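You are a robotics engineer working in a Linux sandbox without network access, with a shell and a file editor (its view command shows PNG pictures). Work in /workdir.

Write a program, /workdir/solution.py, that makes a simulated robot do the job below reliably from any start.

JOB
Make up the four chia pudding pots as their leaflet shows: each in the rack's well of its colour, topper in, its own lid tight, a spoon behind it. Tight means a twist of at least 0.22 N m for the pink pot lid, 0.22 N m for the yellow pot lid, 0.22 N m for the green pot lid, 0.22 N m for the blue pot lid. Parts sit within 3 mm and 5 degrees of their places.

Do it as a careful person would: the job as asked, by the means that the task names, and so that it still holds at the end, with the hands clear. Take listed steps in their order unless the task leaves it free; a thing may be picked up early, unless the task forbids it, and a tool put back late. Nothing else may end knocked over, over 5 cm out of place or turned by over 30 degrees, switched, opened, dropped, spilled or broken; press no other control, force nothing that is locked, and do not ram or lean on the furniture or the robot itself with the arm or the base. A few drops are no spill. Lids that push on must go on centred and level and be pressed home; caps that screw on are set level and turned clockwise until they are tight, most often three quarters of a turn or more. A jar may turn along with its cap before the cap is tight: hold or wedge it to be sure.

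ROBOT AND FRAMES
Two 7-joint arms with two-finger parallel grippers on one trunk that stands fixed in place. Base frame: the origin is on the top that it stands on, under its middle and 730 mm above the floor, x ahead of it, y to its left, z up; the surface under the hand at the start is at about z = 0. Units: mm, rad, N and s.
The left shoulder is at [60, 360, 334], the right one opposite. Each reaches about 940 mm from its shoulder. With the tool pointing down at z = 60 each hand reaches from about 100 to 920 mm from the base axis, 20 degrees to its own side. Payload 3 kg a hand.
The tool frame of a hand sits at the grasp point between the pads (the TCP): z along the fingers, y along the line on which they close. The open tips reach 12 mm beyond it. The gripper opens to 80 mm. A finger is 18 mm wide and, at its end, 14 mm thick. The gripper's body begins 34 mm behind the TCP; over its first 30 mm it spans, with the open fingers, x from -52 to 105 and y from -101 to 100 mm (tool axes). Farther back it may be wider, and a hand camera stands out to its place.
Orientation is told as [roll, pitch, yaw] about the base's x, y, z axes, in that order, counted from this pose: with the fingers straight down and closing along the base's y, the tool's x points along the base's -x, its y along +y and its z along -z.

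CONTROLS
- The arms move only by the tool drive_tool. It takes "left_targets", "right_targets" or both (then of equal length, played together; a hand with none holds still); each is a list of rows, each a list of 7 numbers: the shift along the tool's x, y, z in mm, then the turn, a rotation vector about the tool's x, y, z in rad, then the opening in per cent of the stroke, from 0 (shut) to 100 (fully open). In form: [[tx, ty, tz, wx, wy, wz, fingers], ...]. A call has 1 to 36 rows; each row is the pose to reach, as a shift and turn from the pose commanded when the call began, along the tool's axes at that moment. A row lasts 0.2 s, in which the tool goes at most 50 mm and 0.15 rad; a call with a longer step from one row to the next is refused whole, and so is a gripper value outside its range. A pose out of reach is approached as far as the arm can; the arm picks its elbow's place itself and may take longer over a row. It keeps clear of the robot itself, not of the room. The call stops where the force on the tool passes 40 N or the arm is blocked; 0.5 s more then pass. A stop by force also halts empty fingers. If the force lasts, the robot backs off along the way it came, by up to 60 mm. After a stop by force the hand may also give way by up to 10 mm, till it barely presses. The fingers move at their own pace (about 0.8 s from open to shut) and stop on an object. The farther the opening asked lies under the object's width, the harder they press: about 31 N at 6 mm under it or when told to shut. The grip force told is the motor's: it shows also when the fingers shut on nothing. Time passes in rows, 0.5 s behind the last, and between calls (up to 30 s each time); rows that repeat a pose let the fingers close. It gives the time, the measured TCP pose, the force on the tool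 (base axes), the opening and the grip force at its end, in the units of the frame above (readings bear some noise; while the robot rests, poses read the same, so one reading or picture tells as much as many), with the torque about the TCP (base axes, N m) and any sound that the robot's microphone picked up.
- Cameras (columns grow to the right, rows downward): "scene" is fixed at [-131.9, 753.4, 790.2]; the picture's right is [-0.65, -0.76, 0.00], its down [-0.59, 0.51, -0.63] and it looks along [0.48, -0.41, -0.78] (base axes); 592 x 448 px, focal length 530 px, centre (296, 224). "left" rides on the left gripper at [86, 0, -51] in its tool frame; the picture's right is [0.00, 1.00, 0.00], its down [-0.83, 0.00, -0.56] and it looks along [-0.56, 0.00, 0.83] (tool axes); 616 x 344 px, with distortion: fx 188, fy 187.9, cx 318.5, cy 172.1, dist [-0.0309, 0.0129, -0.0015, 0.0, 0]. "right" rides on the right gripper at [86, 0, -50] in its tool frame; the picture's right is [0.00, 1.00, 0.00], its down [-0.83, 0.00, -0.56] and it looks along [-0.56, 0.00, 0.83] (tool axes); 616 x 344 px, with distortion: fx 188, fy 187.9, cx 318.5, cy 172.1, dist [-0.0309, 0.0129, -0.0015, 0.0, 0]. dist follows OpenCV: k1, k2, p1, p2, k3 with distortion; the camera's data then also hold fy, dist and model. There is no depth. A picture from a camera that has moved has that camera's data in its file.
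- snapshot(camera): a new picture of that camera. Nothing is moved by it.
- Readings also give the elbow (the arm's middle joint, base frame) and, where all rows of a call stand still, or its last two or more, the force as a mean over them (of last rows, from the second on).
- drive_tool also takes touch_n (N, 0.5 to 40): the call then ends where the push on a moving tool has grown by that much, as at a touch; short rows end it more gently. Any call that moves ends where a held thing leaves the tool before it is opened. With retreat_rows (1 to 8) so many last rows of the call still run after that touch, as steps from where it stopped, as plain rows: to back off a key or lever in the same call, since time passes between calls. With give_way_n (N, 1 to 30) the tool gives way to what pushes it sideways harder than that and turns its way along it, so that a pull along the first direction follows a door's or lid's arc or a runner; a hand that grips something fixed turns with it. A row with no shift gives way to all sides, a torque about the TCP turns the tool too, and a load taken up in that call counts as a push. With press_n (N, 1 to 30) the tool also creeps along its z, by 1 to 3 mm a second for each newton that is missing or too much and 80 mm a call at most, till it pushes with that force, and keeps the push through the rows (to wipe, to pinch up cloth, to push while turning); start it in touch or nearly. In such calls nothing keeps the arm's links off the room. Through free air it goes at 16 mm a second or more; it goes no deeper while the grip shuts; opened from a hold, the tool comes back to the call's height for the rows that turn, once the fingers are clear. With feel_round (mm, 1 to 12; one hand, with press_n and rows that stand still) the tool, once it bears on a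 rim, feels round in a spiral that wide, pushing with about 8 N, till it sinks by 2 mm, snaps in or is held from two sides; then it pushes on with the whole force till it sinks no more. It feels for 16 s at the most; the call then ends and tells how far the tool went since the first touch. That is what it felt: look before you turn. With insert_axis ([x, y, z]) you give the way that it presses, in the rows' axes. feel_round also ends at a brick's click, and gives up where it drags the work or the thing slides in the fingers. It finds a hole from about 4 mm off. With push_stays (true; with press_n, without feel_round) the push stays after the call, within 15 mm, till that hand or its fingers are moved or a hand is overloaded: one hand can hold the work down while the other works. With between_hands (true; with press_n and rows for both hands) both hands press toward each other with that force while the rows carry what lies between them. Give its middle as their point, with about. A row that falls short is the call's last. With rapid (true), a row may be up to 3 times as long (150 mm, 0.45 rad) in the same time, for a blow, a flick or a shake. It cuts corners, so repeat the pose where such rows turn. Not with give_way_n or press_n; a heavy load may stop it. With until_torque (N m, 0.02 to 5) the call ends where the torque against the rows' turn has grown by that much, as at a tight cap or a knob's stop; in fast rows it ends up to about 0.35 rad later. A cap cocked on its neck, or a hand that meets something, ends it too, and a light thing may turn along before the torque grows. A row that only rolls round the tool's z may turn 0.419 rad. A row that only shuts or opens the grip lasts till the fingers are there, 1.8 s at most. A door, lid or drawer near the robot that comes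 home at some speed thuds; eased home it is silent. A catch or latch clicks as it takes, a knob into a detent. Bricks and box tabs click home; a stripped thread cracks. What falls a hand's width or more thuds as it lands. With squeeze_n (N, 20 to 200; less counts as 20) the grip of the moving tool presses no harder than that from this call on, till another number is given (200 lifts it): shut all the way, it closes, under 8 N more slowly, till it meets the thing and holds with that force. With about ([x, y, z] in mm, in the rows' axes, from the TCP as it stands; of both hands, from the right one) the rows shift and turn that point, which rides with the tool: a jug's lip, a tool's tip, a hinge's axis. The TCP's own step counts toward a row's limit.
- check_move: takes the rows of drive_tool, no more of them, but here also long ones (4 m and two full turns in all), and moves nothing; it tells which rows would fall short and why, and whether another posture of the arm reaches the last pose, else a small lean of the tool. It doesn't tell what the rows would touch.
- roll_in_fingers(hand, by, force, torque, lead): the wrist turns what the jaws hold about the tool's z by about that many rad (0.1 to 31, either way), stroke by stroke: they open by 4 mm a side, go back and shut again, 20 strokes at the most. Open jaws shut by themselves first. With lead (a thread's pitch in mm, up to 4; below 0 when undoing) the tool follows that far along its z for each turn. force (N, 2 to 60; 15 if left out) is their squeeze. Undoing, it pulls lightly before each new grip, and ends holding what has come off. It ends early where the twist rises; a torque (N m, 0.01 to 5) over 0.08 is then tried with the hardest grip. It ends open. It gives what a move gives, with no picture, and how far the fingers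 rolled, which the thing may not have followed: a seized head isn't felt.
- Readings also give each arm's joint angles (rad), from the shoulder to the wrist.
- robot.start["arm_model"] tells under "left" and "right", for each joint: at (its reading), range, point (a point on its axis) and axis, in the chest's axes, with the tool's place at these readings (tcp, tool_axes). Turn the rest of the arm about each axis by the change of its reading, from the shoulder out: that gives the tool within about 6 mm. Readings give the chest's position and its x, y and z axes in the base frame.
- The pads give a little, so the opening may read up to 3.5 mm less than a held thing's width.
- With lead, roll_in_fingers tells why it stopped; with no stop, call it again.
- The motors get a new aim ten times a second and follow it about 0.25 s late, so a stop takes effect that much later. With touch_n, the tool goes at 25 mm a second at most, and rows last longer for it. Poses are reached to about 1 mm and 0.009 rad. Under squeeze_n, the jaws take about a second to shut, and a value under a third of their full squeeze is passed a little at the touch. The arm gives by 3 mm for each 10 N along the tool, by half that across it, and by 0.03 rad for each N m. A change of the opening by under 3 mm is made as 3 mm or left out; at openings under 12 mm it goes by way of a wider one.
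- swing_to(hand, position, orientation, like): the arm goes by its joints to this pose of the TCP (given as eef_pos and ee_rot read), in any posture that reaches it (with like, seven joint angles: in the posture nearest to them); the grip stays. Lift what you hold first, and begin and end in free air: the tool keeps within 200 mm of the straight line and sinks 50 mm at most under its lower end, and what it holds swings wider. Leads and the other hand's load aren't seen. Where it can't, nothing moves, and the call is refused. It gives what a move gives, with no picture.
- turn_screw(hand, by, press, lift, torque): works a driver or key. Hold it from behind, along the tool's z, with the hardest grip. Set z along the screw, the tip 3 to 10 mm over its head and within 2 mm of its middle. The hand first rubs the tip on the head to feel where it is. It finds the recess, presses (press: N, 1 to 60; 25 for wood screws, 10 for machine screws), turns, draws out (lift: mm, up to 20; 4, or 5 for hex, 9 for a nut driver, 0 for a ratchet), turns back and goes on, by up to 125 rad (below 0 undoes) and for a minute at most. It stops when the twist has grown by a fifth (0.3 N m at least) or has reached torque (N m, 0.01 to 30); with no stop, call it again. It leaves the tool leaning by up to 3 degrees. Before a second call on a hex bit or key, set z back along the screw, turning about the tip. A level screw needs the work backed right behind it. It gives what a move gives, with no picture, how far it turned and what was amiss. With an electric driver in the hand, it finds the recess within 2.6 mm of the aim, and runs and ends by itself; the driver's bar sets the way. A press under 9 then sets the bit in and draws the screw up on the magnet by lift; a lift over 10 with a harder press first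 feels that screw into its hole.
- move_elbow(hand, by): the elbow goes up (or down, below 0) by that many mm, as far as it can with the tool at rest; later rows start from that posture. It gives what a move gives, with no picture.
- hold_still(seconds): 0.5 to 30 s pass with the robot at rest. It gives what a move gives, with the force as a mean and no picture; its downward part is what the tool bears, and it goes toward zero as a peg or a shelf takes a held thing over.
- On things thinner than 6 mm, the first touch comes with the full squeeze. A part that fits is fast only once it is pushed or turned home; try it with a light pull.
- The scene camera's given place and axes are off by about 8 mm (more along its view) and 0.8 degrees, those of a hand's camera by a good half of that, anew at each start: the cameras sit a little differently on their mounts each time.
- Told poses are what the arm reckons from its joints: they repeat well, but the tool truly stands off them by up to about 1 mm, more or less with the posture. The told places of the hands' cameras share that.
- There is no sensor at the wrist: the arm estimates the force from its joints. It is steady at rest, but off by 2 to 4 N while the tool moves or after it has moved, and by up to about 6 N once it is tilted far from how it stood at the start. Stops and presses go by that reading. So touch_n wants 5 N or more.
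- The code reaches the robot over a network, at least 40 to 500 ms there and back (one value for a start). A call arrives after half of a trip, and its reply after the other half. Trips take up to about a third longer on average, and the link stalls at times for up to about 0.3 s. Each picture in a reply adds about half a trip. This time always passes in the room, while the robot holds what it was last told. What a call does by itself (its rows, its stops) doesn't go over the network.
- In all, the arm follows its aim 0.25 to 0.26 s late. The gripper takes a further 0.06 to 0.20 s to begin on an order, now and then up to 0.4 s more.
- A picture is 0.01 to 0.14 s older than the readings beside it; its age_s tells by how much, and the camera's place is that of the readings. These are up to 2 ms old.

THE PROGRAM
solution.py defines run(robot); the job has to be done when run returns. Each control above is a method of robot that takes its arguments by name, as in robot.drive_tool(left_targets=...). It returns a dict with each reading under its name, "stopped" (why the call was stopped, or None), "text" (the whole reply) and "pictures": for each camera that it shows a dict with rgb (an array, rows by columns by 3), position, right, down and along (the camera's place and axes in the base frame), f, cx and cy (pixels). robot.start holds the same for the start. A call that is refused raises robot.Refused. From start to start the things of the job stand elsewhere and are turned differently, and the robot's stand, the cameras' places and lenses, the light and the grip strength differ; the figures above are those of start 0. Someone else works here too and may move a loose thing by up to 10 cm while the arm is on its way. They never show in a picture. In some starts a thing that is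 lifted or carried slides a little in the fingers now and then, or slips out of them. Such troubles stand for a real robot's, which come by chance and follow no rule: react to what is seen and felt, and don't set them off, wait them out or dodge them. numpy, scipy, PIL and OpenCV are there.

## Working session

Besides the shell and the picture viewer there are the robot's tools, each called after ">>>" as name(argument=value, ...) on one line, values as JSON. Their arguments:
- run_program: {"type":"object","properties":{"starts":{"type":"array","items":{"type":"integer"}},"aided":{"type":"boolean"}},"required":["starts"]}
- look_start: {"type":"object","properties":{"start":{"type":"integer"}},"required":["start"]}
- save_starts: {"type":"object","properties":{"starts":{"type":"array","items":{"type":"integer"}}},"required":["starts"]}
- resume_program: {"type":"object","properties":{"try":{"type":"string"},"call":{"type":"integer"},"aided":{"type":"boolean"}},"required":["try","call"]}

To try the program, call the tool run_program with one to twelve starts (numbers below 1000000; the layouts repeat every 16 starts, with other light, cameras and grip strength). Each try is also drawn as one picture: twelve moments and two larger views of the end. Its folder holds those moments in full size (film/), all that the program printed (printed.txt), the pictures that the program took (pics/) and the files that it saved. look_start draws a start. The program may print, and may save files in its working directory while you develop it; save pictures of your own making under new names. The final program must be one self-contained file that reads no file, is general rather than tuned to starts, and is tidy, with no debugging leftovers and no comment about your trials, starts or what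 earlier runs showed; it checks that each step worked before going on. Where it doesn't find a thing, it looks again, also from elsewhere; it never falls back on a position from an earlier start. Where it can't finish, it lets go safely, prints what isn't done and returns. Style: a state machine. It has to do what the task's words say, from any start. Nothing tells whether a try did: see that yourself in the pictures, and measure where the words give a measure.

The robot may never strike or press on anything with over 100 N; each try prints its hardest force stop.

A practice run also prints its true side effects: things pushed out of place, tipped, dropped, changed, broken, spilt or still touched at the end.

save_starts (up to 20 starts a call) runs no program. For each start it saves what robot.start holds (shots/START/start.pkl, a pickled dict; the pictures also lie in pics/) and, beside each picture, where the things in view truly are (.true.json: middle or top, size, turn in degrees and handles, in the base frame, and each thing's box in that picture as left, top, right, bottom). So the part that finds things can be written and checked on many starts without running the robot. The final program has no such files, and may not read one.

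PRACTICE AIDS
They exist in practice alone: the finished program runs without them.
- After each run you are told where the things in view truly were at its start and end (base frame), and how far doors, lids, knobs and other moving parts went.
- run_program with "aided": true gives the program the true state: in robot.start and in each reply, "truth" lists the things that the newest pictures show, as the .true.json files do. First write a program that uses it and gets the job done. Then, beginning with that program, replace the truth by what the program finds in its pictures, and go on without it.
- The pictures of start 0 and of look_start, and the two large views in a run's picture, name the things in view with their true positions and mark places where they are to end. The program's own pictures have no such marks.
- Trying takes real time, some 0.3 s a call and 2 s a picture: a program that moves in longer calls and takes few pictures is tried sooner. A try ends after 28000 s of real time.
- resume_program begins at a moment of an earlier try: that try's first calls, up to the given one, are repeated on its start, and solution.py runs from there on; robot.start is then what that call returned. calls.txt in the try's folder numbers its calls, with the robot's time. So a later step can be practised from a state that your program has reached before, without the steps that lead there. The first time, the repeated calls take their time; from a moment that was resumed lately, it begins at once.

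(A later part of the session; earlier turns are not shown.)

```bash
cd /workdir; ls; ls runs | tail -30; wc -l src/*.py; cat build.sh lg.sh tr.sh res.sh
```

```text
build.sh
dev
exp
lg.sh
mont.py
pics
pm.py
res.sh
runs
sh.sh
shots
solution.py
src
start0
tr.sh
v
032_start1001
032_start1002
033_start1002
034_start1002
034_start1003
035_start1004
035_start1005
035_start1006
035_start1007
035_start1008
035_start1009
036_start1004
036_start1006
036_start1009
036_start1010
036_start1011
036_start1012
036_start1013
036_start1014
037_start1011
038_start1011
039_start1012
040_start1012
041_start1012
042_start1010
042_start1011
042_start1014
042_start1015
042_start1016
042_start1017
   85 src/a_geom.py
  226 src/b_arm.py
  267 src/c_sight.py
  317 src/d_shapes.py
  318 src/e_room.py
  637 src/f_job.py
 1850 total
#!/bin/bash
# build.sh [experiment files]
cd /workdir; cat src/*.py "$@" > solution.py; python3 -c "import ast;ast.parse(open('/workdir/solution.py').read())"
#!/bin/bash
# lg.sh rundir [from-pattern]
d=${1:-$(ls -d /workdir/runs/* | tail -1)}
sed -n "/${2:-^STATE}/,\$p" $d/log.txt | grep -v "check\|fit near\| pic \|move_elbow" | awk '/^#/ && !/touch|press|STOP|SOUND/ {next} {print}' | sed 's/STOP stopped in row \([0-9]*\) ([a-z]* hand): the \([a-z]*\) .*/STOP \2/' | cut -c1-${W:-140}
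#!/bin/bash
# tr.sh rundir [before] : the log lines that lead to each trouble
grep -v "check\|fit near\|move_elbow" $1/log.txt | awk '/^#/ && !/touch|press|STOP|SOUND| pic / {next} {print}' | sed 's/STOP stopped in row \([0-9]*\) ([a-z]* hand): the \([a-z]*\) .*/STOP \2/' | grep -B${2:-7} "^!!" | cut -c1-${W:-135}
#!/bin/bash
# res.sh rundir call [experiment files]
cd /workdir; python3 -c "
import pickle; S=pickle.load(open('$1/states.pkl','rb')); open('exp/blob.py','w').write('BLOBCALL=$2\nBLOB=%r\n'%S[$2])"; shift; shift; ./build.sh exp/trace.py exp/blob.py "$@"
```

```bash
cd /workdir; cat src/a_geom.py src/b_arm.py
```

```text
"""Make up four chia pudding pots: pots into the rack, toppers in, lids tight, spoons behind.

Units are mm, rad and N, in the robot's base frame. A hand's orientation is given as a yaw about
the vertical and a lean about its closing axis (above 0 the fingers point to the camera's side).
"""
import copy
import math
from dataclasses import dataclass, replace
from enum import Enum, auto
from itertools import product

import cv2
import numpy as np
from scipy import ndimage
from scipy.spatial import Delaunay
from scipy.spatial.transform import Rotation

rad = math.radians
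UP = np.array([0.0, 0.0, 1.0])
FINGERS_DOWN = np.diag([-1.0, 1.0, -1.0])


class Trouble(Exception):
    """A step did not work; the text says how."""


# ---------------------------------------------------------------------------------------------
# Geometry
# ---------------------------------------------------------------------------------------------

def vec(*values):
    return np.array(values, float)


def at_height(point, z):
    return vec(point[0], point[1], z)


def norm(v):
    return float(np.linalg.norm(v))


def unit(v):
    return v / max(norm(v), 1e-9)


def wrap(angle):
    return (angle + math.pi) % math.tau - math.pi


def ramp(value, middle, width):
    return np.clip((value - middle) / width + 0.5, 0, 1)


def heading(angle):
    return vec(math.cos(angle), math.sin(angle), 0.0)


def rot_z(a):
    c, s = math.cos(a), math.sin(a)
    return np.array([[c, -s, 0], [s, c, 0], [0, 0, 1]])


def rot_y(a):
    c, s = math.cos(a), math.sin(a)
    return np.array([[c, 0, s], [0, 1, 0], [-s, 0, c]])


def rot_vec(w):
    return Rotation.from_rotvec(w).as_matrix()


def turn_between(a, b):
    """The rotation vector, in the axes of a, that turns orientation a into b."""
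    return Rotation.from_matrix(a.T @ b).as_rotvec()


def attitude(yaw, lean=0.0):
    return rot_z(yaw) @ rot_y(lean) @ FINGERS_DOWN


def yaw_and_lean(axes):
    yaw = math.atan2(-axes[0, 1], axes[1, 1])
    return yaw, math.atan2(-axes[:, 2] @ heading(yaw), -axes[2, 2])


# ---------------------------------------------------------------------------------------------
# Arms
# ---------------------------------------------------------------------------------------------

UPPER_ARM, FOREARM, FOREARM_BEND = 326.6, 392.8, 0.2116
WRIST_TO_TCP, WRIST_OFFSET = 207.0, 88.0
WRIST_NEAREST, WRIST_FARTHEST, ELBOW_ROOM = 209.0, 705.0, 340.0
ROLL_RANGE = (-3.45, 1.9)
HOME_BEARING, HOME_JOINTS = rad(60), [-1.05, -0.8, 0.0, 2.6, 0.0, 1.35, 0.0]
ROW_SHIFT, ROW_TURN, ROWS_PER_CALL = 40.0, 0.13, 36
FULL_OPENING, TOUCH, STIFFNESS = 80.0, 7.0, 2.6

# A finger in two parts, as corners (outward from the pad's face, along the tool's z).
FINGER_PARTS = (((0, 13), (15, 13), (0, -10), (15, -10)), ((3, -8), (16, -6), (28, -21), (28, -37), (12, -37)))


def straight(start, end, shift=ROW_SHIFT):
    """The poses, a row apart, that lead from one (point, axes) pose to another."""
    (p0, a0), (p1, a1) = start, end
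    w = turn_between(a0, a1)
    n = max(1, math.ceil(norm(p1 - p0) / shift), math.ceil(norm(w) / ROW_TURN))
    return [(p0 + (p1 - p0) * k / n, a0 @ rot_vec(w * k / n)) for k in range(1, n + 1)]


class Arm:
    """One arm: its last readings, what it can reach, and its moves."""

    def __init__(self, robot, side):
        self.robot, self.side = robot, side
        self.readings = robot.start
        self.shoulder = vec(*robot.start["chest position"]) + robot.start["arm_model"][side]["point"][0]
        self.outward = 1 if side == "left" else -1
        self.home = at_height(self.shoulder + 320 * heading(self.outward * HOME_BEARING), 400)
        self.opening = self.width
        self.camera = Camera(self)

    def read(self, name):
        return np.array(self.readings[f"{self.side}_{name}"], float)

    @property
    def place(self):
        return self.read("eef_pos")

    @property
    def axes(self):
        return Rotation.from_euler("xyz", self.read("ee_rot")).as_matrix() @ FINGERS_DOWN

    @property
    def pose(self):
        return self.place, self.axes

    @property
    def width(self):
        return float(self.read("grip_width"))

    @property
    def force(self):
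        return self.read("ft_force")

    def bearing(self, point):
        return math.atan2(point[1] - self.shoulder[1], point[0] - self.shoulder[0])

    def radius(self, point):
        return norm(point[:2] - self.shoulder[:2])

    def swivel(self, point, yaw):
        """The yaw relative to the arm's bearing, on the turn that the last joint can make."""
        middle = self.outward * sum(ROLL_RANGE) / 2
        return middle + wrap(yaw - self.bearing(point) - middle)

    def margin(self, point, axes):
        """How far inside the reach a pose lies with the elbow up, in mm; below 0 it is outside."""
        along = axes[:, 2]
        flange = point - WRIST_TO_TCP * along - self.shoulder
        forearm = ahead = unit(at_height(flange, 0))
        for _ in range(4):
            offset = unit(forearm - (forearm @ along) * along)
            offset *= math.copysign(1, offset @ np.cross(along, np.cross(UP, ahead)))
            wrist = flange - WRIST_OFFSET * offset
            span = norm(wrist)
            cosine = (FOREARM ** 2 + span ** 2 - UPPER_ARM ** 2) / (2 * FOREARM * span)
            dip = math.acos(np.clip(cosine, -1, 1)) - FOREARM_BEND - math.asin(wrist[2] / span)
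            forearm = math.cos(dip) * unit(at_height(wrist, 0)) - math.sin(dip) * UP
        roll = self.outward * math.atan2(-offset @ axes[:, 1], -offset @ axes[:, 0])
        middle, half = sum(ROLL_RANGE) / 2, (ROLL_RANGE[1] - ROLL_RANGE[0]) / 2
        bend = math.atan2(forearm @ offset, forearm @ along)
        return min(span - WRIST_NEAREST, WRIST_FARTHEST - span,
                   100 * (half - abs(wrap(roll - middle))), 100 * (bend + 0.4), 100 * (2.95 - bend))

    def intrusion(self, point, axes):
        """How far the wrist is inside the room that is best left to the other arm's shoulder."""
        wrist = point - WRIST_TO_TCP * axes[:, 2]
        return max(0.0, ELBOW_ROOM - norm((wrist - self.shoulder * (1, -1, 1))[:2]))

    def within_reach(self, point, axes):
        """The point, moved along its radius toward the middle of the reach as far as needed."""
        step = heading(self.bearing(point)) * math.copysign(6, 500 - self.radius(point))
        tries = [point + k * step for k in range(40)]
        return next((moved for moved in tries if self.margin(moved, axes) > 4), point)

    def arc(self, start, point, yaw, lean, height, lane):
        """Poses that lead from a pose up to a height, round the shoulder, and down to a point.

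        With a lane the hand goes to that x first, and keeps to it while it crosses and turns.
        """
        place, (yaw0, lean0) = start[0], yaw_and_lean(start[1])
        swivel0 = self.swivel(place, yaw0)
        if norm(place - self.place) < 1:
            roll = self.outward * self.read("joint angles")[6]
            swivel0 = roll + wrap(swivel0 - roll)
        first = vec(self.bearing(place), self.radius(place), max(height, place[2]), swivel0, lean0)
        last = vec(self.bearing(point), self.radius(point), max(height, point[2]), self.swivel(point, yaw), lean)
        level = []
        for share in np.linspace(0, 1, 41):
            bearing, radius, z, swivel, tilt = first + (last - first) * (ramp(share, 0.5, 0.6) if lane else share)
            axes = attitude(bearing + swivel, tilt)
            passed = at_height(self.shoulder + radius * heading(bearing), z)
            if lane:
                passed[0] += (lane - passed[0]) * min(1.0, 5 * share, 5 * (1 - share))
            level.append((self.within_reach(passed, axes), axes))
        across = level[:1]
        for pose, following in zip(level[1:], level[2:] + [None]):
            if following is None or len(straight(across[-1], following)) > 1:
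                across += straight(across[-1], pose)
        return straight(start, level[0]), across[1:], straight(level[-1], (point, attitude(yaw, lean)))

    def rows(self, poses):
        """Poses as rows, whose turns run on smoothly beyond half a turn."""
        place, axes = self.pose
        percent = float(np.clip(100 * self.opening / FULL_OPENING, 0, 100))
        rows, last = [], np.zeros(3)
        for point, turned in poses:
            turn = turn_between(axes, turned)
            last = min((turn + k * math.tau * unit(turn) for k in (0, -1, 1)), key=lambda w: norm(w - last))
            rows.append([*map(float, axes.T @ (point - place)), *map(float, last), percent])
        return {f"{self.side}_targets": rows}

    def can_follow(self, before, way, after):
        some = way[::-math.ceil(len(way) / (ROWS_PER_CALL - len(before) - len(after)))][::-1]
        return "fall short" not in self.robot.check_move(**self.rows([*before, *some, *after]))["text"]

    def send(self, poses, **options):
        self.readings = self.robot.drive_tool(**self.rows(poses), **options)
        return self.readings["stopped"]

    def follow(self, poses, **options):
        """Go through (point, axes) poses. Gives the reason if the arm was stopped on the way."""
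        left = poses[:1] + [row for pair in zip(poses, poses[1:]) for row in straight(*pair)] + poses[-1:]
        while left:
            rows = straight(self.pose, left[0]) + left[1:]
            rows, left = rows[:ROWS_PER_CALL], rows[ROWS_PER_CALL:]
            stopped = self.send(rows, **options)
            if stopped:
                return stopped
            if norm(self.place - rows[-1][0]) > 6 or norm(turn_between(self.axes, rows[-1][1])) > 0.08:
                raise Trouble(f"the {self.side} arm cannot go on")
        return None

    def move(self, poses):
        stopped = self.follow(poses)
        if stopped:
            raise Trouble(f"the {self.side} arm was stopped on its way ({stopped})")

    def move_to(self, point, axes=None):
        self.move([(point, self.axes if axes is None else axes)])

    def settle_at(self, point, axes):
        for _ in range(3):
            self.move_to(point, axes)
            if norm((self.place - point) * (1, 1, 0.3)) < 0.45 and norm(turn_between(self.axes, axes)) < 0.008:
                break

    def feel_to(self, point, axes, touch=TOUCH):
        """Go gently toward a point. Tells whether something was met on the way."""
        return bool(self.follow(straight(self.pose, (point, axes), 4.5), touch_n=touch))

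    def is_barred(self, point, axes, touch=TOUCH):
        """Feel toward a point. Tells whether something is in the way: one touch may be the joints' friction."""
        for _ in range(3):
            last = self.place
            if not self.feel_to(point, axes, touch) or norm(self.place - point) < 2.5:
                return False
        return norm(self.place - last) < 2 or self.feel_to(point, axes, touch)

    def stay(self, rows, **options):
        return self.send([self.pose] * rows, **options)

    def pressing(self, push):
        """The options of a call in which the tool presses straight down."""
        return {"press_n": push, "insert_axis": [float(value) for value in self.axes.T @ -UP]}

    def ease_off(self):
        """Take back the way by which the arm has given under a downward push."""
        if self.force[2] > 4:
            self.send([(self.place + (self.force[2] - 2) / STIFFNESS * UP, self.axes)] * 2)

    def spin(self, angle, **options):
        """Turn about the vertical through the TCP. Gives the reason if the turn was stopped."""
        place, axes = self.pose
        count = math.ceil(abs(angle) / ROW_TURN)
        return self.send([(place, rot_z(angle * k / count) @ axes) for k in range(1, count + 1)], **options)

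    def travel(self, way):
        """Follow a route, and bring the elbow back up if it has wandered to the side."""
        self.move(way)
        if abs(self.read("joint angles")[2]) > 0.3:
            self.readings = self.robot.move_elbow(hand=self.side, by=300)

    def swing_home(self):
        """Rise and go by the joints to the parking place, into a posture with the elbow up."""
        self.move_to(self.within_reach(at_height(self.place, max(self.place[2], 300)), self.axes))
        self.readings = self.robot.swing_to(hand=self.side, position=self.home.tolist(), like=HOME_JOINTS,
                                            orientation=[0.0, 0.0, self.bearing(self.home)])

    def set_opening(self, opening):
        self.opening = opening
        self.stay(2)

    def close_on(self, width, name):
        self.set_opening(0)
        if abs(self.width - width) > 3:
            raise Trouble(f"the fingers closed to {self.width:.0f} mm instead of on the {name}")
```

```bash
cd /workdir; cat src/c_sight.py
```

```text
# ---------------------------------------------------------------------------------------------
# Pictures
# ---------------------------------------------------------------------------------------------

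# Hue ranges (degrees) and least strengths of the colours, in the plane of log(R/G) and log(B/G).
HUES = {"pink": (11, 50, 0.22), "yellow": (-100, -71, 0.55), "green": (-170, -110, 0.25),
        "blue": (105, 160, 0.25), "red": (-14, 11, 0.45), "brown": (-70, -30, 0.17), "rose": (-3, 50, 0.22)}


def look_up(image, pixels):
    """The image's values at pixels (an array of any shape, by 2), interpolated."""
    flat = pixels.reshape(-1, 2).astype(np.float32)
    padded = np.zeros((len(flat) // 512 + 1, 512, 2), np.float32)
    padded.reshape(-1, 2)[:len(flat)] = flat
    values = cv2.remap(image, padded, None, cv2.INTER_LINEAR, borderMode=cv2.BORDER_REPLICATE)
    return values.reshape(-1, *image.shape[2:])[:len(flat)].reshape(pixels.shape[:-1] + image.shape[2:])


def told_pose(data):
    return vec(*data["position"]), np.array([data["right"], data["down"], data["along"]], float).T


class Camera:
    """A hand's camera: its told seat on the tool, the error of that seat, and its colour cast."""

    def __init__(self, arm):
        self.arm = arm
        place, axes = told_pose(arm.robot.start["pictures"][arm.side])
        self.seat = arm.axes.T @ (place - arm.place), arm.axes.T @ axes
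        self.error = np.zeros(6)
        self.cast = np.zeros(2)

    def snap(self):
        data = self.arm.robot.snapshot(camera=self.arm.side)["pictures"][self.arm.side]
        return Picture(self, data, self.arm.width)


class Picture:
    def __init__(self, camera, data, opening):
        self.camera, self.opening = camera, opening
        self.told_place, self.told_axes = told_pose(data)
        self.tool_axes = self.told_axes @ camera.seat[1].T
        self.tool_place = self.told_place - self.tool_axes @ camera.seat[0]
        self.focal = vec(data["f"], data.get("fy", data["f"]))
        self.centre = vec(data["cx"], data["cy"])
        self.distortion = vec(*data.get("dist", np.zeros(5)))
        self.rgb = cv2.GaussianBlur(np.asarray(data["rgb"], np.float32), (0, 0), 0.6)
        self.renew()

    @property
    def eye(self):
        return self.told_place + self.told_axes @ self.camera.error[:3]

    def project(self, points, error=None):
        """Pixels of points; those behind the camera or far to its side land outside the picture."""
        error = self.camera.error if error is None else error
        local = (points - self.told_place - self.told_axes @ error[:3]) @ (self.told_axes @ rot_vec(error[3:]))
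        depth = np.maximum(local[..., 2], np.hypot(local[..., 0], local[..., 1]) / 2.6 + 1e-6)
        x, y = local[..., 0] / depth, local[..., 1] / depth
        k1, k2, p1, p2, k3 = self.distortion
        r2 = x * x + y * y
        gain = 1 + r2 * (k1 + r2 * (k2 + r2 * k3))
        return self.centre + self.focal * np.stack([x * gain + 2 * p1 * x * y + p2 * (r2 + 2 * x * x),
                                                    y * gain + p1 * (r2 + 2 * y * y) + 2 * p2 * x * y], -1)

    def hide(self, points):
        """Leave out of account the part of the picture that a convex body covers."""
        hull = cv2.convexHull(self.project(points).round().astype(np.int32))
        cv2.fillConvexPoly(self.clear, hull, 0)
        cv2.polylines(self.clear, [hull], True, 0, 5 if self.camera.error.any() else 25)

    def renew(self):
        """Begin afresh with the camera as it is now known, leaving out only the hand."""
        self.shades = {}
        self.clear = np.zeros(self.rgb.shape[:2], np.float32)
        self.clear[3:-24, 3:-3] = 1
        for side in (-1, 1):
            for joint in FINGER_PARTS:
                corners = np.array([(x, side * (self.opening / 2 + y), z) for x in (-12, 12) for y, z in joint])
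                self.hide(self.tool_place + corners @ self.tool_axes.T)

    def sample(self, image, points):
        """An image's values at those of some points that are in view."""
        pixels = self.project(points)
        return look_up(image, pixels)[look_up(self.clear, pixels) > 0.9]

    def chroma(self):
        if "chroma" not in self.shades:
            logs = np.log(self.rgb + 4)
            self.shades["chroma"] = logs[..., [0, 2]] - logs[..., [1]] - self.camera.cast.astype(np.float32)
        return self.shades["chroma"]

    def shade(self, name):
        """A map, from 0 to 1, of how well each pixel shows a colour."""
        if name not in self.shades:
            red, blue = np.moveaxis(self.chroma(), -1, 0)
            strength = np.hypot(red, blue)
            if name == "grey":
                shade = 1 - ramp(strength, 0.2, 0.2)
            elif name == "slate":
                shade = ramp(blue - red, -0.05, 0.4) * ramp(-strength, -0.45, 0.2)
            elif name == "light":
                shade = np.log(self.rgb.min(-1) + 4) / math.log(260)
            else:
                low, high, least = HUES[name]
                hue = np.degrees(np.arctan2(blue, red))
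                shade = ramp(hue, low, 6) * ramp(-hue, -high, 6) * ramp(strength, least, 0.12)
            self.shades[name] = shade.astype(np.float32)
        return self.shades[name]

    def edges_near(self, pixels, normals, cue, reach):
        """Along each normal, the way to the edge at which the cue ends, and whether there is one."""
        step, side = 0.5, 4
        ways = np.arange(-reach - step * side, reach + step * (side + 0.5), step)
        probes = pixels[:, None] + normals[:, None] * ways[None, :, None]
        colours = look_up(self.rgb, probes)
        inner, here, outer = slice(None, -2 * side), slice(side, -side), slice(2 * side, None)
        if cue == "white":
            level = colours.min(-1)
            slope = np.maximum(-np.gradient(level, step, axis=1), 0)[:, here]
            gate = ramp(slope / (level.max(1, keepdims=True) + 10), 0.04, 0.04)
            gate *= look_up(self.shade("grey"), probes)[:, 2:-2 * side + 2] * 0.7 + 0.3
        elif cue == "ridge":
            level = colours.min(-1)
            slope = np.maximum(level[:, here] - (level[:, inner] + level[:, outer]) / 2, 0)
            gate = ramp((level[:, here] - np.maximum(level[:, inner], level[:, outer])) / (level[:, here] + 10), 0.02, 0.08)
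            gate *= look_up(self.shade("grey"), probes)[:, here] * 0.7 + 0.3
        else:
            slope = np.linalg.norm(np.gradient(colours, step, axis=1), axis=-1)[:, here]
            if cue == "any":
                gate = ramp(slope / (colours.max((1, 2))[:, None] + 10), 0.05, 0.05)
            else:
                shade = look_up(self.shade(cue), probes)
                gate = np.maximum(shade[:, inner] - shade[:, outer], 0)
        peaks = np.zeros_like(slope)
        peaks[:, 1:-1] = (slope[:, 1:-1] >= slope[:, :-2]) & (slope[:, 1:-1] > slope[:, 2:])
        merit = peaks * gate * np.sqrt(slope) * (1 - 0.5 * (ways[here] / reach) ** 2)
        rows, best = np.arange(len(pixels)), np.clip(merit.argmax(1), 1, merit.shape[1] - 2)
        before, top, after = slope[rows, best - 1], slope[rows, best], slope[rows, best + 1]
        fine = np.clip((after - before) / (2 * (2 * top - before - after) + 1e-6), -0.5, 0.5)
        return ways[here][best] + step * fine, (merit[rows, best] > 0) & (gate[rows, best] > 0.25)


# ---------------------------------------------------------------------------------------------
# Fitting shapes to pictures
# ---------------------------------------------------------------------------------------------

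@dataclass
class Edge:
    """Points of an outline, the way it runs, the side on which its cue is seen, and that cue."""
    points: np.ndarray
    along: np.ndarray
    inward: np.ndarray
    cue: str

    def where(self, keep):
        return Edge(self.points[keep], self.along[keep], self.inward[keep], self.cue)

    def moved(self, shift):
        return Edge(self.points + shift, self.along, self.inward, self.cue)


@dataclass
class Fit:
    place: np.ndarray
    axes: np.ndarray
    count: int
    sought: int
    camera_error: np.ndarray

    @property
    def support(self):
        return self.count / max(self.sought, 1)

    def holds(self, support, count=20):
        return self.support >= support and self.count >= count

    @property
    def tilt(self):
        return math.acos(np.clip(self.axes[2, 2], -1, 1))


def trace(outline, picture, place, axes, error, reach):
    """Find a shape's outline near where it is expected: points, pixels found, normals, number sought."""
    points, found, normals, sought = [np.zeros((0, 3))], [np.zeros((0, 2))], [np.zeros((0, 2))], 0
    for edge in outline(axes.T @ (picture.eye - place)):
        pixels, ahead, inside = (picture.project(place + (edge.points + shift) @ axes.T, error)
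                                 for shift in (0, 0.2 * edge.along, 0.2 * edge.inward))
        normal = (ahead - pixels)[:, ::-1] * (1, -1)
        normal /= np.linalg.norm(normal, axis=1, keepdims=True) + 1e-9
        normal *= np.where((normal * (inside - pixels)).sum(1, keepdims=True) > 0, -1, 1)
        seen = look_up(picture.clear, pixels) > 0.5
        if seen.any():
            way, good = picture.edges_near(pixels[seen], normal[seen], edge.cue, reach)
            points.append(edge.points[seen][good])
            found.append((pixels[seen] + way[:, None] * normal[seen])[good])
            normals.append(normal[seen][good])
            sought += seen.sum()
    return np.vstack(points), np.vstack(found), np.vstack(normals), sought


def fit_shape(outline, pictures, place, axes, spread, reaches=(6, 4, 2.5, 2), yaw=0.0, calibrate=False):
    """Fit a shape's pose, and on request the camera's error, to the edges in some pictures.

    spread tells how far the shape may be from the guess, in the base's axes turned by yaw: along
    x, y and z, then in its turns about these.
    """
    sigmas = np.concatenate([spread, vec(6, 6, 6, 0.012, 0.012, 0.012) * calibrate])
    free, frame = np.flatnonzero(sigmas), rot_z(yaw)

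    def state(values, picture):
        change = values * sigmas
        return place + frame @ change[:3], rot_vec(frame @ change[3:6]) @ axes, picture.camera.error + change[6:]

    def misses(values):
        parts = []
        for picture, (points, found, normals, _) in zip(pictures, traces):
            at, turned, error = state(values, picture)
            parts.append(((picture.project(at + points @ turned.T, error) - found) * normals).sum(1))
        return np.concatenate(parts)

    values = np.zeros(12)
    for reach in reaches:
        traces = [trace(outline, picture, *state(values, picture), reach) for picture in pictures]
        for scale in (reach / 3, reach / 4, reach / 5):
            miss = misses(values)
            slopes = np.array([(misses(values + 1e-3 * np.eye(12)[k]) - miss) / 1e-3 for k in free])
            weighted = slopes / (1 + (miss / scale) ** 2)
            values[free] -= np.linalg.solve(weighted @ slopes.T + np.eye(len(free)), weighted @ miss + values[free])
    close = int((np.abs(misses(values)) < 0.8).sum())
    at, turned, error = state(values, pictures[-1])
    return Fit(at, turned, close, sum(sought for *_, sought in traces), error)


def search(shape, pictures, centre, half_size, z=0.0, count=4):
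    """The poses, best first, in which a shape's template matches the pictures seen as plans."""
    cell, band, rim = 2.0, 5.0, 190.0 if len(shape.turns) > 1 else 40.0
    xs, ys = (np.arange(-half - rim, half + rim + 1, cell) + middle for half, middle in zip(half_size, centre))
    ground = np.stack([*np.meshgrid(xs, ys, indexing="ij"), np.full((len(xs), len(ys)), z)], -1)
    around = np.stack(np.meshgrid(*[np.arange(-rim, rim + 1, cell)] * 2, indexing="ij"), -1)
    plans, scores = {}, []
    for turn in shape.turns:
        score = 0
        for cue, height, outside in shape.template(*np.moveaxis(around @ rot_z(turn)[:2, :2], -1, 0)):
            if (cue, height) not in plans:
                plans[cue, height] = mean_plan(pictures, cue, ground + height * UP)
            inner, outer = (outside < 0) & (outside > -band), (outside >= 0) & (outside < band)
            score += cv2.filter2D(plans[cue, height], -1, inner / inner.sum() - outer / outer.sum())
        scores.append(score)
    skip = int(rim / cell)
    scores, ground = np.array(scores)[:, skip:-skip, skip:-skip], ground[skip:-skip, skip:-skip]
    best = scores.max(0)
    peaks = np.argwhere((best == ndimage.maximum_filter(best, 15)) & (best > 0.01))
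    peaks = sorted(map(tuple, peaks), key=lambda peak: -best[peak])[:count]
    return [(ground[i, j], rot_z(shape.turns[scores[:, i, j].argmax()])) for i, j in peaks]


def mean_plan(pictures, cue, points):
    """A cue's mean at level points over the pictures that show them, the nearer counting more."""
    total = weights = 0
    for picture in pictures:
        pixels = picture.project(points)
        weight = look_up(picture.clear, pixels) * (300 / np.linalg.norm(points - picture.eye, axis=-1)) ** 2
        total, weights = total + weight * look_up(picture.shade(cue), pixels), weights + weight
    return (total / (weights + 1e-6)).astype(np.float32)
```

```bash
cd /workdir; cat src/d_shapes.py
```

```text
# ---------------------------------------------------------------------------------------------
# The things of the job. A shape's origin is the middle of its foot.
# ---------------------------------------------------------------------------------------------

COLOURS = ("pink", "yellow", "green", "blue")
TOPPING = {"pink": "strawberry", "yellow": "granola", "green": "strawberry", "blue": "granola"}

RACK_DEPTH, RACK_LENGTH, DECK_TOP, RAIL_TOP, RAIL_FRONT = 102.0, 340.0, 20.0, 40.0, 31.0
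WELL_X, WELL_PITCH, WELL_RADIUS, WELL_FLOOR = -15.0, 86.0, 27.2, 5.2
HOLE_X, HOLE_RADIUS = 41.0, 4.1
POT_RADIUS, POT_HEIGHT, BAND_FOOT, BAND_TOP = 27.1, 78.0, 29.3, 51.4
TOPPER_RADIUS, TOPPER_HEIGHT, TOPPER_RIM, TOPPING_TOP = 26.0, 25.5, 25.2, 18.0
LID_RADIUS, LID_HEIGHT, LID_TOP_RADIUS, LID_WINDOW = 29.45, 27.5, 28.65, 21.65
COMB_LENGTH, COMB_FLOOR, RIDGE_X, RIDGE_TOP, RIDGE_WIDTH = 180.0, 3.5, 30.7, 20.0, 6.0
SPOON_LENGTH, HANDLE_RADIUS, BOWL_LENGTH, BOWL_WIDTH = 119.0, 3.5, 36.5, 24.0
SPOON_PITCH, SPOON_FOOT, SPOON_REST = 46.0, -43.5, 19.5


def spokes(count):
    angles = (np.arange(count) + 0.5) * math.tau / count
    return np.stack([np.cos(angles), np.sin(angles), np.zeros(count)], -1)


def circle(centre, radius, inward, cue, count=72):
    """A level circle whose cue lies 'inside', 'outside', 'above' or 'below' it."""
    out = spokes(count)
    sides = {"inside": -out, "outside": out, "above": out * 0 + UP, "below": out * 0 - UP}
    return Edge(centre + radius * out, np.cross(UP, out), sides[inward], cue)


def segment(start, end, inward, cue, spacing=3.0):
    count = max(2, int(norm(end - start) / spacing))
    points = start + np.linspace(0.06, 0.94, count)[:, None] * (end - start)
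    return Edge(points, np.tile(unit(end - start), (count, 1)), np.tile(inward, (count, 1)), cue)


def facing(edge, eye):
    """For a circle about the z axis: the cosine at which the wall under each point faces the eye."""
    sight = (eye - edge.points)[:, :2]
    out = edge.points[:, :2] / np.linalg.norm(edge.points[:, :2], axis=1, keepdims=True)
    return (sight * out).sum(1) / np.linalg.norm(sight, axis=1)


def flanks(radius, foot, top, eye, cue):
    """The two lines that bound a cylinder about the z axis, as the eye sees it."""
    away = norm(eye[:2])
    if away < radius + 0.25 * abs(eye[2] - top):
        return []
    outs = [heading(math.atan2(eye[1], eye[0]) + side * math.acos(radius / away)) for side in (-1, 1)]
    return [segment(radius * out + foot * UP, radius * out + top * UP, -out, cue, 1.5) for out in outs]


def block_outline(front, back, half_length, top, eye, cue, sides):
    """A block's outline against the table: the foot of each side in view, else its top edge."""
    edges = []
    walls = {"f": (vec(front, -half_length, 0), vec(front, half_length, 0), vec(-1, 0, 0)),
             "b": (vec(back, -half_length, 0), vec(back, half_length, 0), vec(1, 0, 0)),
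             "l": (vec(front, half_length, 0), vec(back, half_length, 0), vec(0, 1, 0)),
             "r": (vec(front, -half_length, 0), vec(back, -half_length, 0), vec(0, -1, 0))}
    for start, end, out in (walls[side] for side in sides):
        beyond = (eye - start) @ out / max(eye[2], 1)
        if beyond > 0.25:
            edges.append(segment(start, end, UP, cue, 4))
        elif beyond < -0.02:
            edges.append(segment(start + top * UP, end + top * UP, -out, cue, 4))
    return edges


def from_rectangle(x, y, depth, length):
    return np.maximum(np.abs(x) - depth / 2, np.abs(y) - length / 2)


@dataclass
class Block:
    """Room that is taken, from the table up to a top: a rectangle, grown by a radius."""
    place: np.ndarray
    top: float
    radius: float = 0.0
    half: tuple = (0.0, 0.0)
    yaw: float = 0.0

    def distance(self, points):
        over = np.abs((points - self.place) @ rot_z(self.yaw)[:, :2]) - self.half
        beside = np.linalg.norm(np.maximum(over, 0), axis=-1) + np.minimum(over.max(-1), 0) - self.radius
        above = points[..., 2] - self.top
        return np.hypot(np.maximum(beside, 0), np.maximum(above, 0)) + np.minimum(np.maximum(beside, above), 0)


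class Shape:
    """A thing with a pose.

    outline(eye) gives its edges as seen from a point in its own frame. template(x, y) gives, for
    the coarse search, (cue, height, distance outside the area that shows the cue at that height).
    """
    turns, radius = (0.0,), 0.0
    spread = vec(4, 4, 0, 0, 0, 0)

    def __init__(self, name):
        self.name, self.place, self.axes = name, np.zeros(3), np.eye(3)

    @property
    def yaw(self):
        return math.atan2(self.axes[1, 0], self.axes[0, 0])

    def point(self, local):
        return self.place + local @ self.axes.T

    def take(self, fit):
        self.place, self.axes = fit.place, fit.axes

    def matches(self, pictures, place):
        """Whether what has this shape's outline at a place is also of its kind."""
        return True


class Part(Shape):
    """A thing to be put in place.

    It reads a width between the pads and is held with the fingertips so far over its foot. On the
    way down its foot is guided from the height of entry on, and comes to rest at that of its seat.
    """
    height = width = tips = entry = seat = 0.0
    tolerance, rests = 5.0, (0,)
    play, leeway = vec(3, 1.5, 3, 0, 0.04, 0), vec(2, 2, 4, 0.03, 0.03, 0)

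    def __init__(self, name, kind):
        super().__init__(name)
        self.kind, self.moves = kind, 0

    def body(self):
        """Points on its surface, in its own frame."""
        return np.vstack([self.radius * spokes(20) + z * UP for z in (0, self.height / 2, self.height)])

    def blocks(self):
        return [Block(self.place, self.place[2] + self.height, self.radius)]


class Pot(Part):
    radius, height, width = POT_RADIUS, POT_HEIGHT, 53.5
    tips, entry, seat = 50.0, DECK_TOP, 6.0

    def outline(self, eye):
        cue = "rose" if self.kind == "pink" else self.kind  # the pudding's brown bleeds into a narrow pink band
        arcs = [circle(BAND_FOOT * UP, POT_RADIUS, "above", cue, 96), circle(BAND_TOP * UP, POT_RADIUS, "below", cue, 96)]
        return [arc.where(facing(arc, eye) > 0.25) for arc in arcs]

    def template(self, x, y):
        outside = np.hypot(x, y) - POT_RADIUS
        return [(self.kind, BAND_FOOT, outside), (self.kind, BAND_TOP, -outside)]


class Topper(Part):
    radius, height, width = TOPPER_RADIUS, TOPPER_HEIGHT, 50.5
    tips, entry, seat = 14.0, 84.0, 71.3

    def outline(self, eye):
        return [circle(TOPPER_HEIGHT * UP, TOPPER_RIM, "inside", "ridge")]

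    def matches(self, pictures, place):
        points = place + np.vstack([radius * spokes(12) for radius in (5, 10)]) + TOPPING_TOP * UP
        red, brown = (np.concatenate([p.sample(p.shade(cue), points) for p in pictures]) for cue in ("red", "brown"))
        return len(red) > 0 and (red if self.kind == "strawberry" else brown).mean() > 0.5

    def template(self, x, y):
        return [(cue, TOPPER_HEIGHT, np.abs(np.hypot(x, y) - TOPPER_RIM) - 2) for cue in ("light", "grey")]


class Lid(Part):
    radius, height, width = LID_RADIUS, LID_HEIGHT, 58.4
    tips, entry, seat, tolerance = 6.0, 97.0, 77.0, 4.0

    def outline(self, eye):
        foot = circle(0 * UP, LID_RADIUS, "above", self.kind)
        top = circle(LID_HEIGHT * UP, LID_TOP_RADIUS, "inside", self.kind)
        return [foot.where(facing(foot, eye) > 0.15), top.where(facing(top, eye) < -0.1),
                circle(LID_HEIGHT * UP, LID_WINDOW, "outside", self.kind, 48),
                *flanks(LID_RADIUS, 0, LID_HEIGHT - 2, eye, self.kind)]

    def template(self, x, y):
        r = np.hypot(x, y)
        return [(self.kind, 0.0, r - LID_RADIUS), (self.kind, LID_HEIGHT, r - LID_TOP_RADIUS),
                (self.kind, LID_HEIGHT, LID_WINDOW - r)]


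class Spoon(Part):
    """Its z runs from the handle's end to the bowl, and its hollow faces its -x."""
    radius, height, width = BOWL_WIDTH / 2, SPOON_LENGTH, 6.9
    entry, seat, rests = RAIL_TOP, 29.0, (0, 8, 16, 24)
    spread, play = vec(2, 2, 0, 0, 0, 0), vec(0.2, 1.5, 2, 0.02, 0, 0)
    leeway = vec(2, 2, 4, 0.06, 0.06, 0)

    def __init__(self, slot):
        super().__init__("spoon", "spoon")
        self.slot = slot

    def stand(self, foot, axes):
        self.slot, self.place, self.axes = None, foot, rot_z(math.atan2(axes[1, 0], axes[0, 0]))

    def outline(self, eye):
        bowl = spokes(40)
        out = np.stack([0 * bowl[:, 0], bowl[:, 1], bowl[:, 0]], -1)
        size = vec(0, BOWL_WIDTH, BOWL_LENGTH) / 2
        rim = Edge((SPOON_LENGTH - size[2]) * UP + out * size, np.cross(vec(1, 0, 0), out) * size / 15, -out, "any")
        end = circle(0 * UP, HANDLE_RADIUS, "above", "any", 24)
        return [*flanks(HANDLE_RADIUS, 2, SPOON_LENGTH - BOWL_LENGTH - 4, eye, "any"), rim.where(bowl[:, 0] > -0.8),
                end.where(facing(end, eye) * np.sign(eye[2]) > 0.6)]

    def body(self):
        return np.array([(0, y, z) for z in np.linspace(0, SPOON_LENGTH, 13) for y in (-4, 4)])

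    def blocks(self):
        return [Block(point, point[2] + 4, self.radius if z > SPOON_LENGTH - BOWL_LENGTH else HANDLE_RADIUS)
                for z in np.linspace(4, SPOON_LENGTH - 8, 8) for point in [self.point(z * UP)]]


class Rack(Shape):
    """Its x points from the wells to the spoons' rail, its y to the pink end."""
    turns = np.radians(np.arange(-30, 31, 3))
    spread = vec(8, 8, 0, 0, 0, 0.03)

    def __init__(self):
        super().__init__("rack")
        self.contents = {colour: [] for colour in COLOURS}

    @staticmethod
    def well(colour):
        return vec(WELL_X, WELL_PITCH * (1.5 - COLOURS.index(colour)), WELL_FLOOR)

    def inside(self):
        return sum(self.contents.values(), [])

    def hole(self, colour):
        return vec(HOLE_X, self.well(colour)[1], RAIL_TOP)

    def seat(self, part, colour):
        """Where a part's foot comes to rest, in the rack's frame."""
        return at_height(self.hole(colour) if isinstance(part, Spoon) else self.well(colour), part.seat)

    def take(self, fit):
        inside = [(part, self.axes.T @ (part.place - self.place), self.axes.T @ part.axes) for part in self.inside()]
        self.place, self.axes = at_height(fit.place, 0), fit.axes
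        for part, place, axes in inside:
            part.place, part.axes = self.point(place), self.axes @ axes

    def outline_round(self, focus, radius):
        """The outline function of a part of the rack only."""
        def outline(eye):
            return [edge.where(np.linalg.norm((edge.points - focus)[:, :2], axis=1) < radius)
                    for edge in self.outline(eye)]
        return outline

    def outline(self, eye):
        edges = block_outline(-RACK_DEPTH / 2, RAIL_FRONT, RACK_LENGTH / 2, DECK_TOP, eye, "white", "flr")
        edges += block_outline(RAIL_FRONT, RACK_DEPTH / 2, RACK_LENGTH / 2, RAIL_TOP, eye, "white", "blr")
        edges += [circle(self.hole(colour), HOLE_RADIUS, "outside", "white", 16) for colour in COLOURS]
        for colour in (c for c in COLOURS if not self.contents[c]):
            middle = self.well(colour)
            for z, other in ((DECK_TOP, WELL_FLOOR), (WELL_FLOOR, DECK_TOP)):
                ring = circle(at_height(middle, z), WELL_RADIUS, "inside", colour, 48)
                passing = ring.points + (eye - ring.points) * (other - z) / (eye[2] - z)
                edges.append(ring.where(np.linalg.norm((passing - middle)[:, :2], axis=1) < WELL_RADIUS - 1.5))
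        for colour, parts in self.contents.items():
            for part in parts[:2 if len(parts) == 2 else 1]:
                seat = self.seat(part, colour)
                edges += [edge.moved(seat) for edge in part.outline(eye - seat)]
        return edges

    def template(self, x, y):
        parts = [("grey", DECK_TOP, from_rectangle(x, y, RACK_DEPTH, RACK_LENGTH))]
        for colour in COLOURS:
            z = WELL_FLOOR + BAND_FOOT if self.contents[colour] else (WELL_FLOOR + DECK_TOP) / 2
            parts.append((colour, z, np.hypot(x - WELL_X, y - self.well(colour)[1]) - WELL_RADIUS + 2))
        return parts

    def blocks(self):
        rail = (RACK_DEPTH / 2 - RAIL_FRONT) / 2
        return [Block(self.place, DECK_TOP, 0, (RACK_DEPTH / 2, RACK_LENGTH / 2), self.yaw),
                Block(self.point(vec(RAIL_FRONT + rail, 0, 0)), RAIL_TOP, 0, (rail, RACK_LENGTH / 2), self.yaw)]


class Comb(Shape):
    """The spoons lie across its two ridges, their bowls toward its x."""
    turns = np.radians(np.arange(-45, 46, 3))
    spread = vec(6, 6, 0, 0, 0, 0.05)

    def __init__(self):
        super().__init__("spoon comb")
        self.spoons = [Spoon(slot) for slot in range(4)]

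    def take(self, fit):
        super().take(fit)
        for spoon in self.spoons:
            spoon.place = self.point(vec(SPOON_FOOT, SPOON_PITCH * (1.5 - spoon.slot), SPOON_REST))
            spoon.axes = self.axes @ rot_y(math.pi / 2)

    @staticmethod
    def from_handles(y):
        return np.abs(np.abs(np.abs(y) - SPOON_PITCH) - SPOON_PITCH / 2) - HANDLE_RADIUS

    def outline(self, eye):
        edges = block_outline(RIDGE_WIDTH - RIDGE_X, RIDGE_X - RIDGE_WIDTH, COMB_LENGTH / 2, COMB_FLOOR, eye, "slate", "lr")
        for middle in (-RIDGE_X, RIDGE_X):
            for side in (-1, 1):
                x = middle + side * RIDGE_WIDTH / 2
                edge = segment(vec(x, -COMB_LENGTH / 2, RIDGE_TOP), vec(x, COMB_LENGTH / 2, RIDGE_TOP), vec(-side, 0, 0), "white")
                edges.append(edge.where(self.from_handles(edge.points[:, 1]) > 5))
        return edges

    def template(self, x, y):
        return [("slate", RIDGE_TOP / 2, from_rectangle(x, y, 2 * RIDGE_X + RIDGE_WIDTH, COMB_LENGTH)),
                ("brown", SPOON_REST, np.where(np.abs(x) < RIDGE_X, self.from_handles(y), np.inf))]

    def blocks(self):
        return [Block(self.point(vec(side * RIDGE_X, 0, 0)), RIDGE_TOP, 0,
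                      (RIDGE_WIDTH / 2, COMB_LENGTH / 2), self.yaw) for side in (-1, 1)]
```

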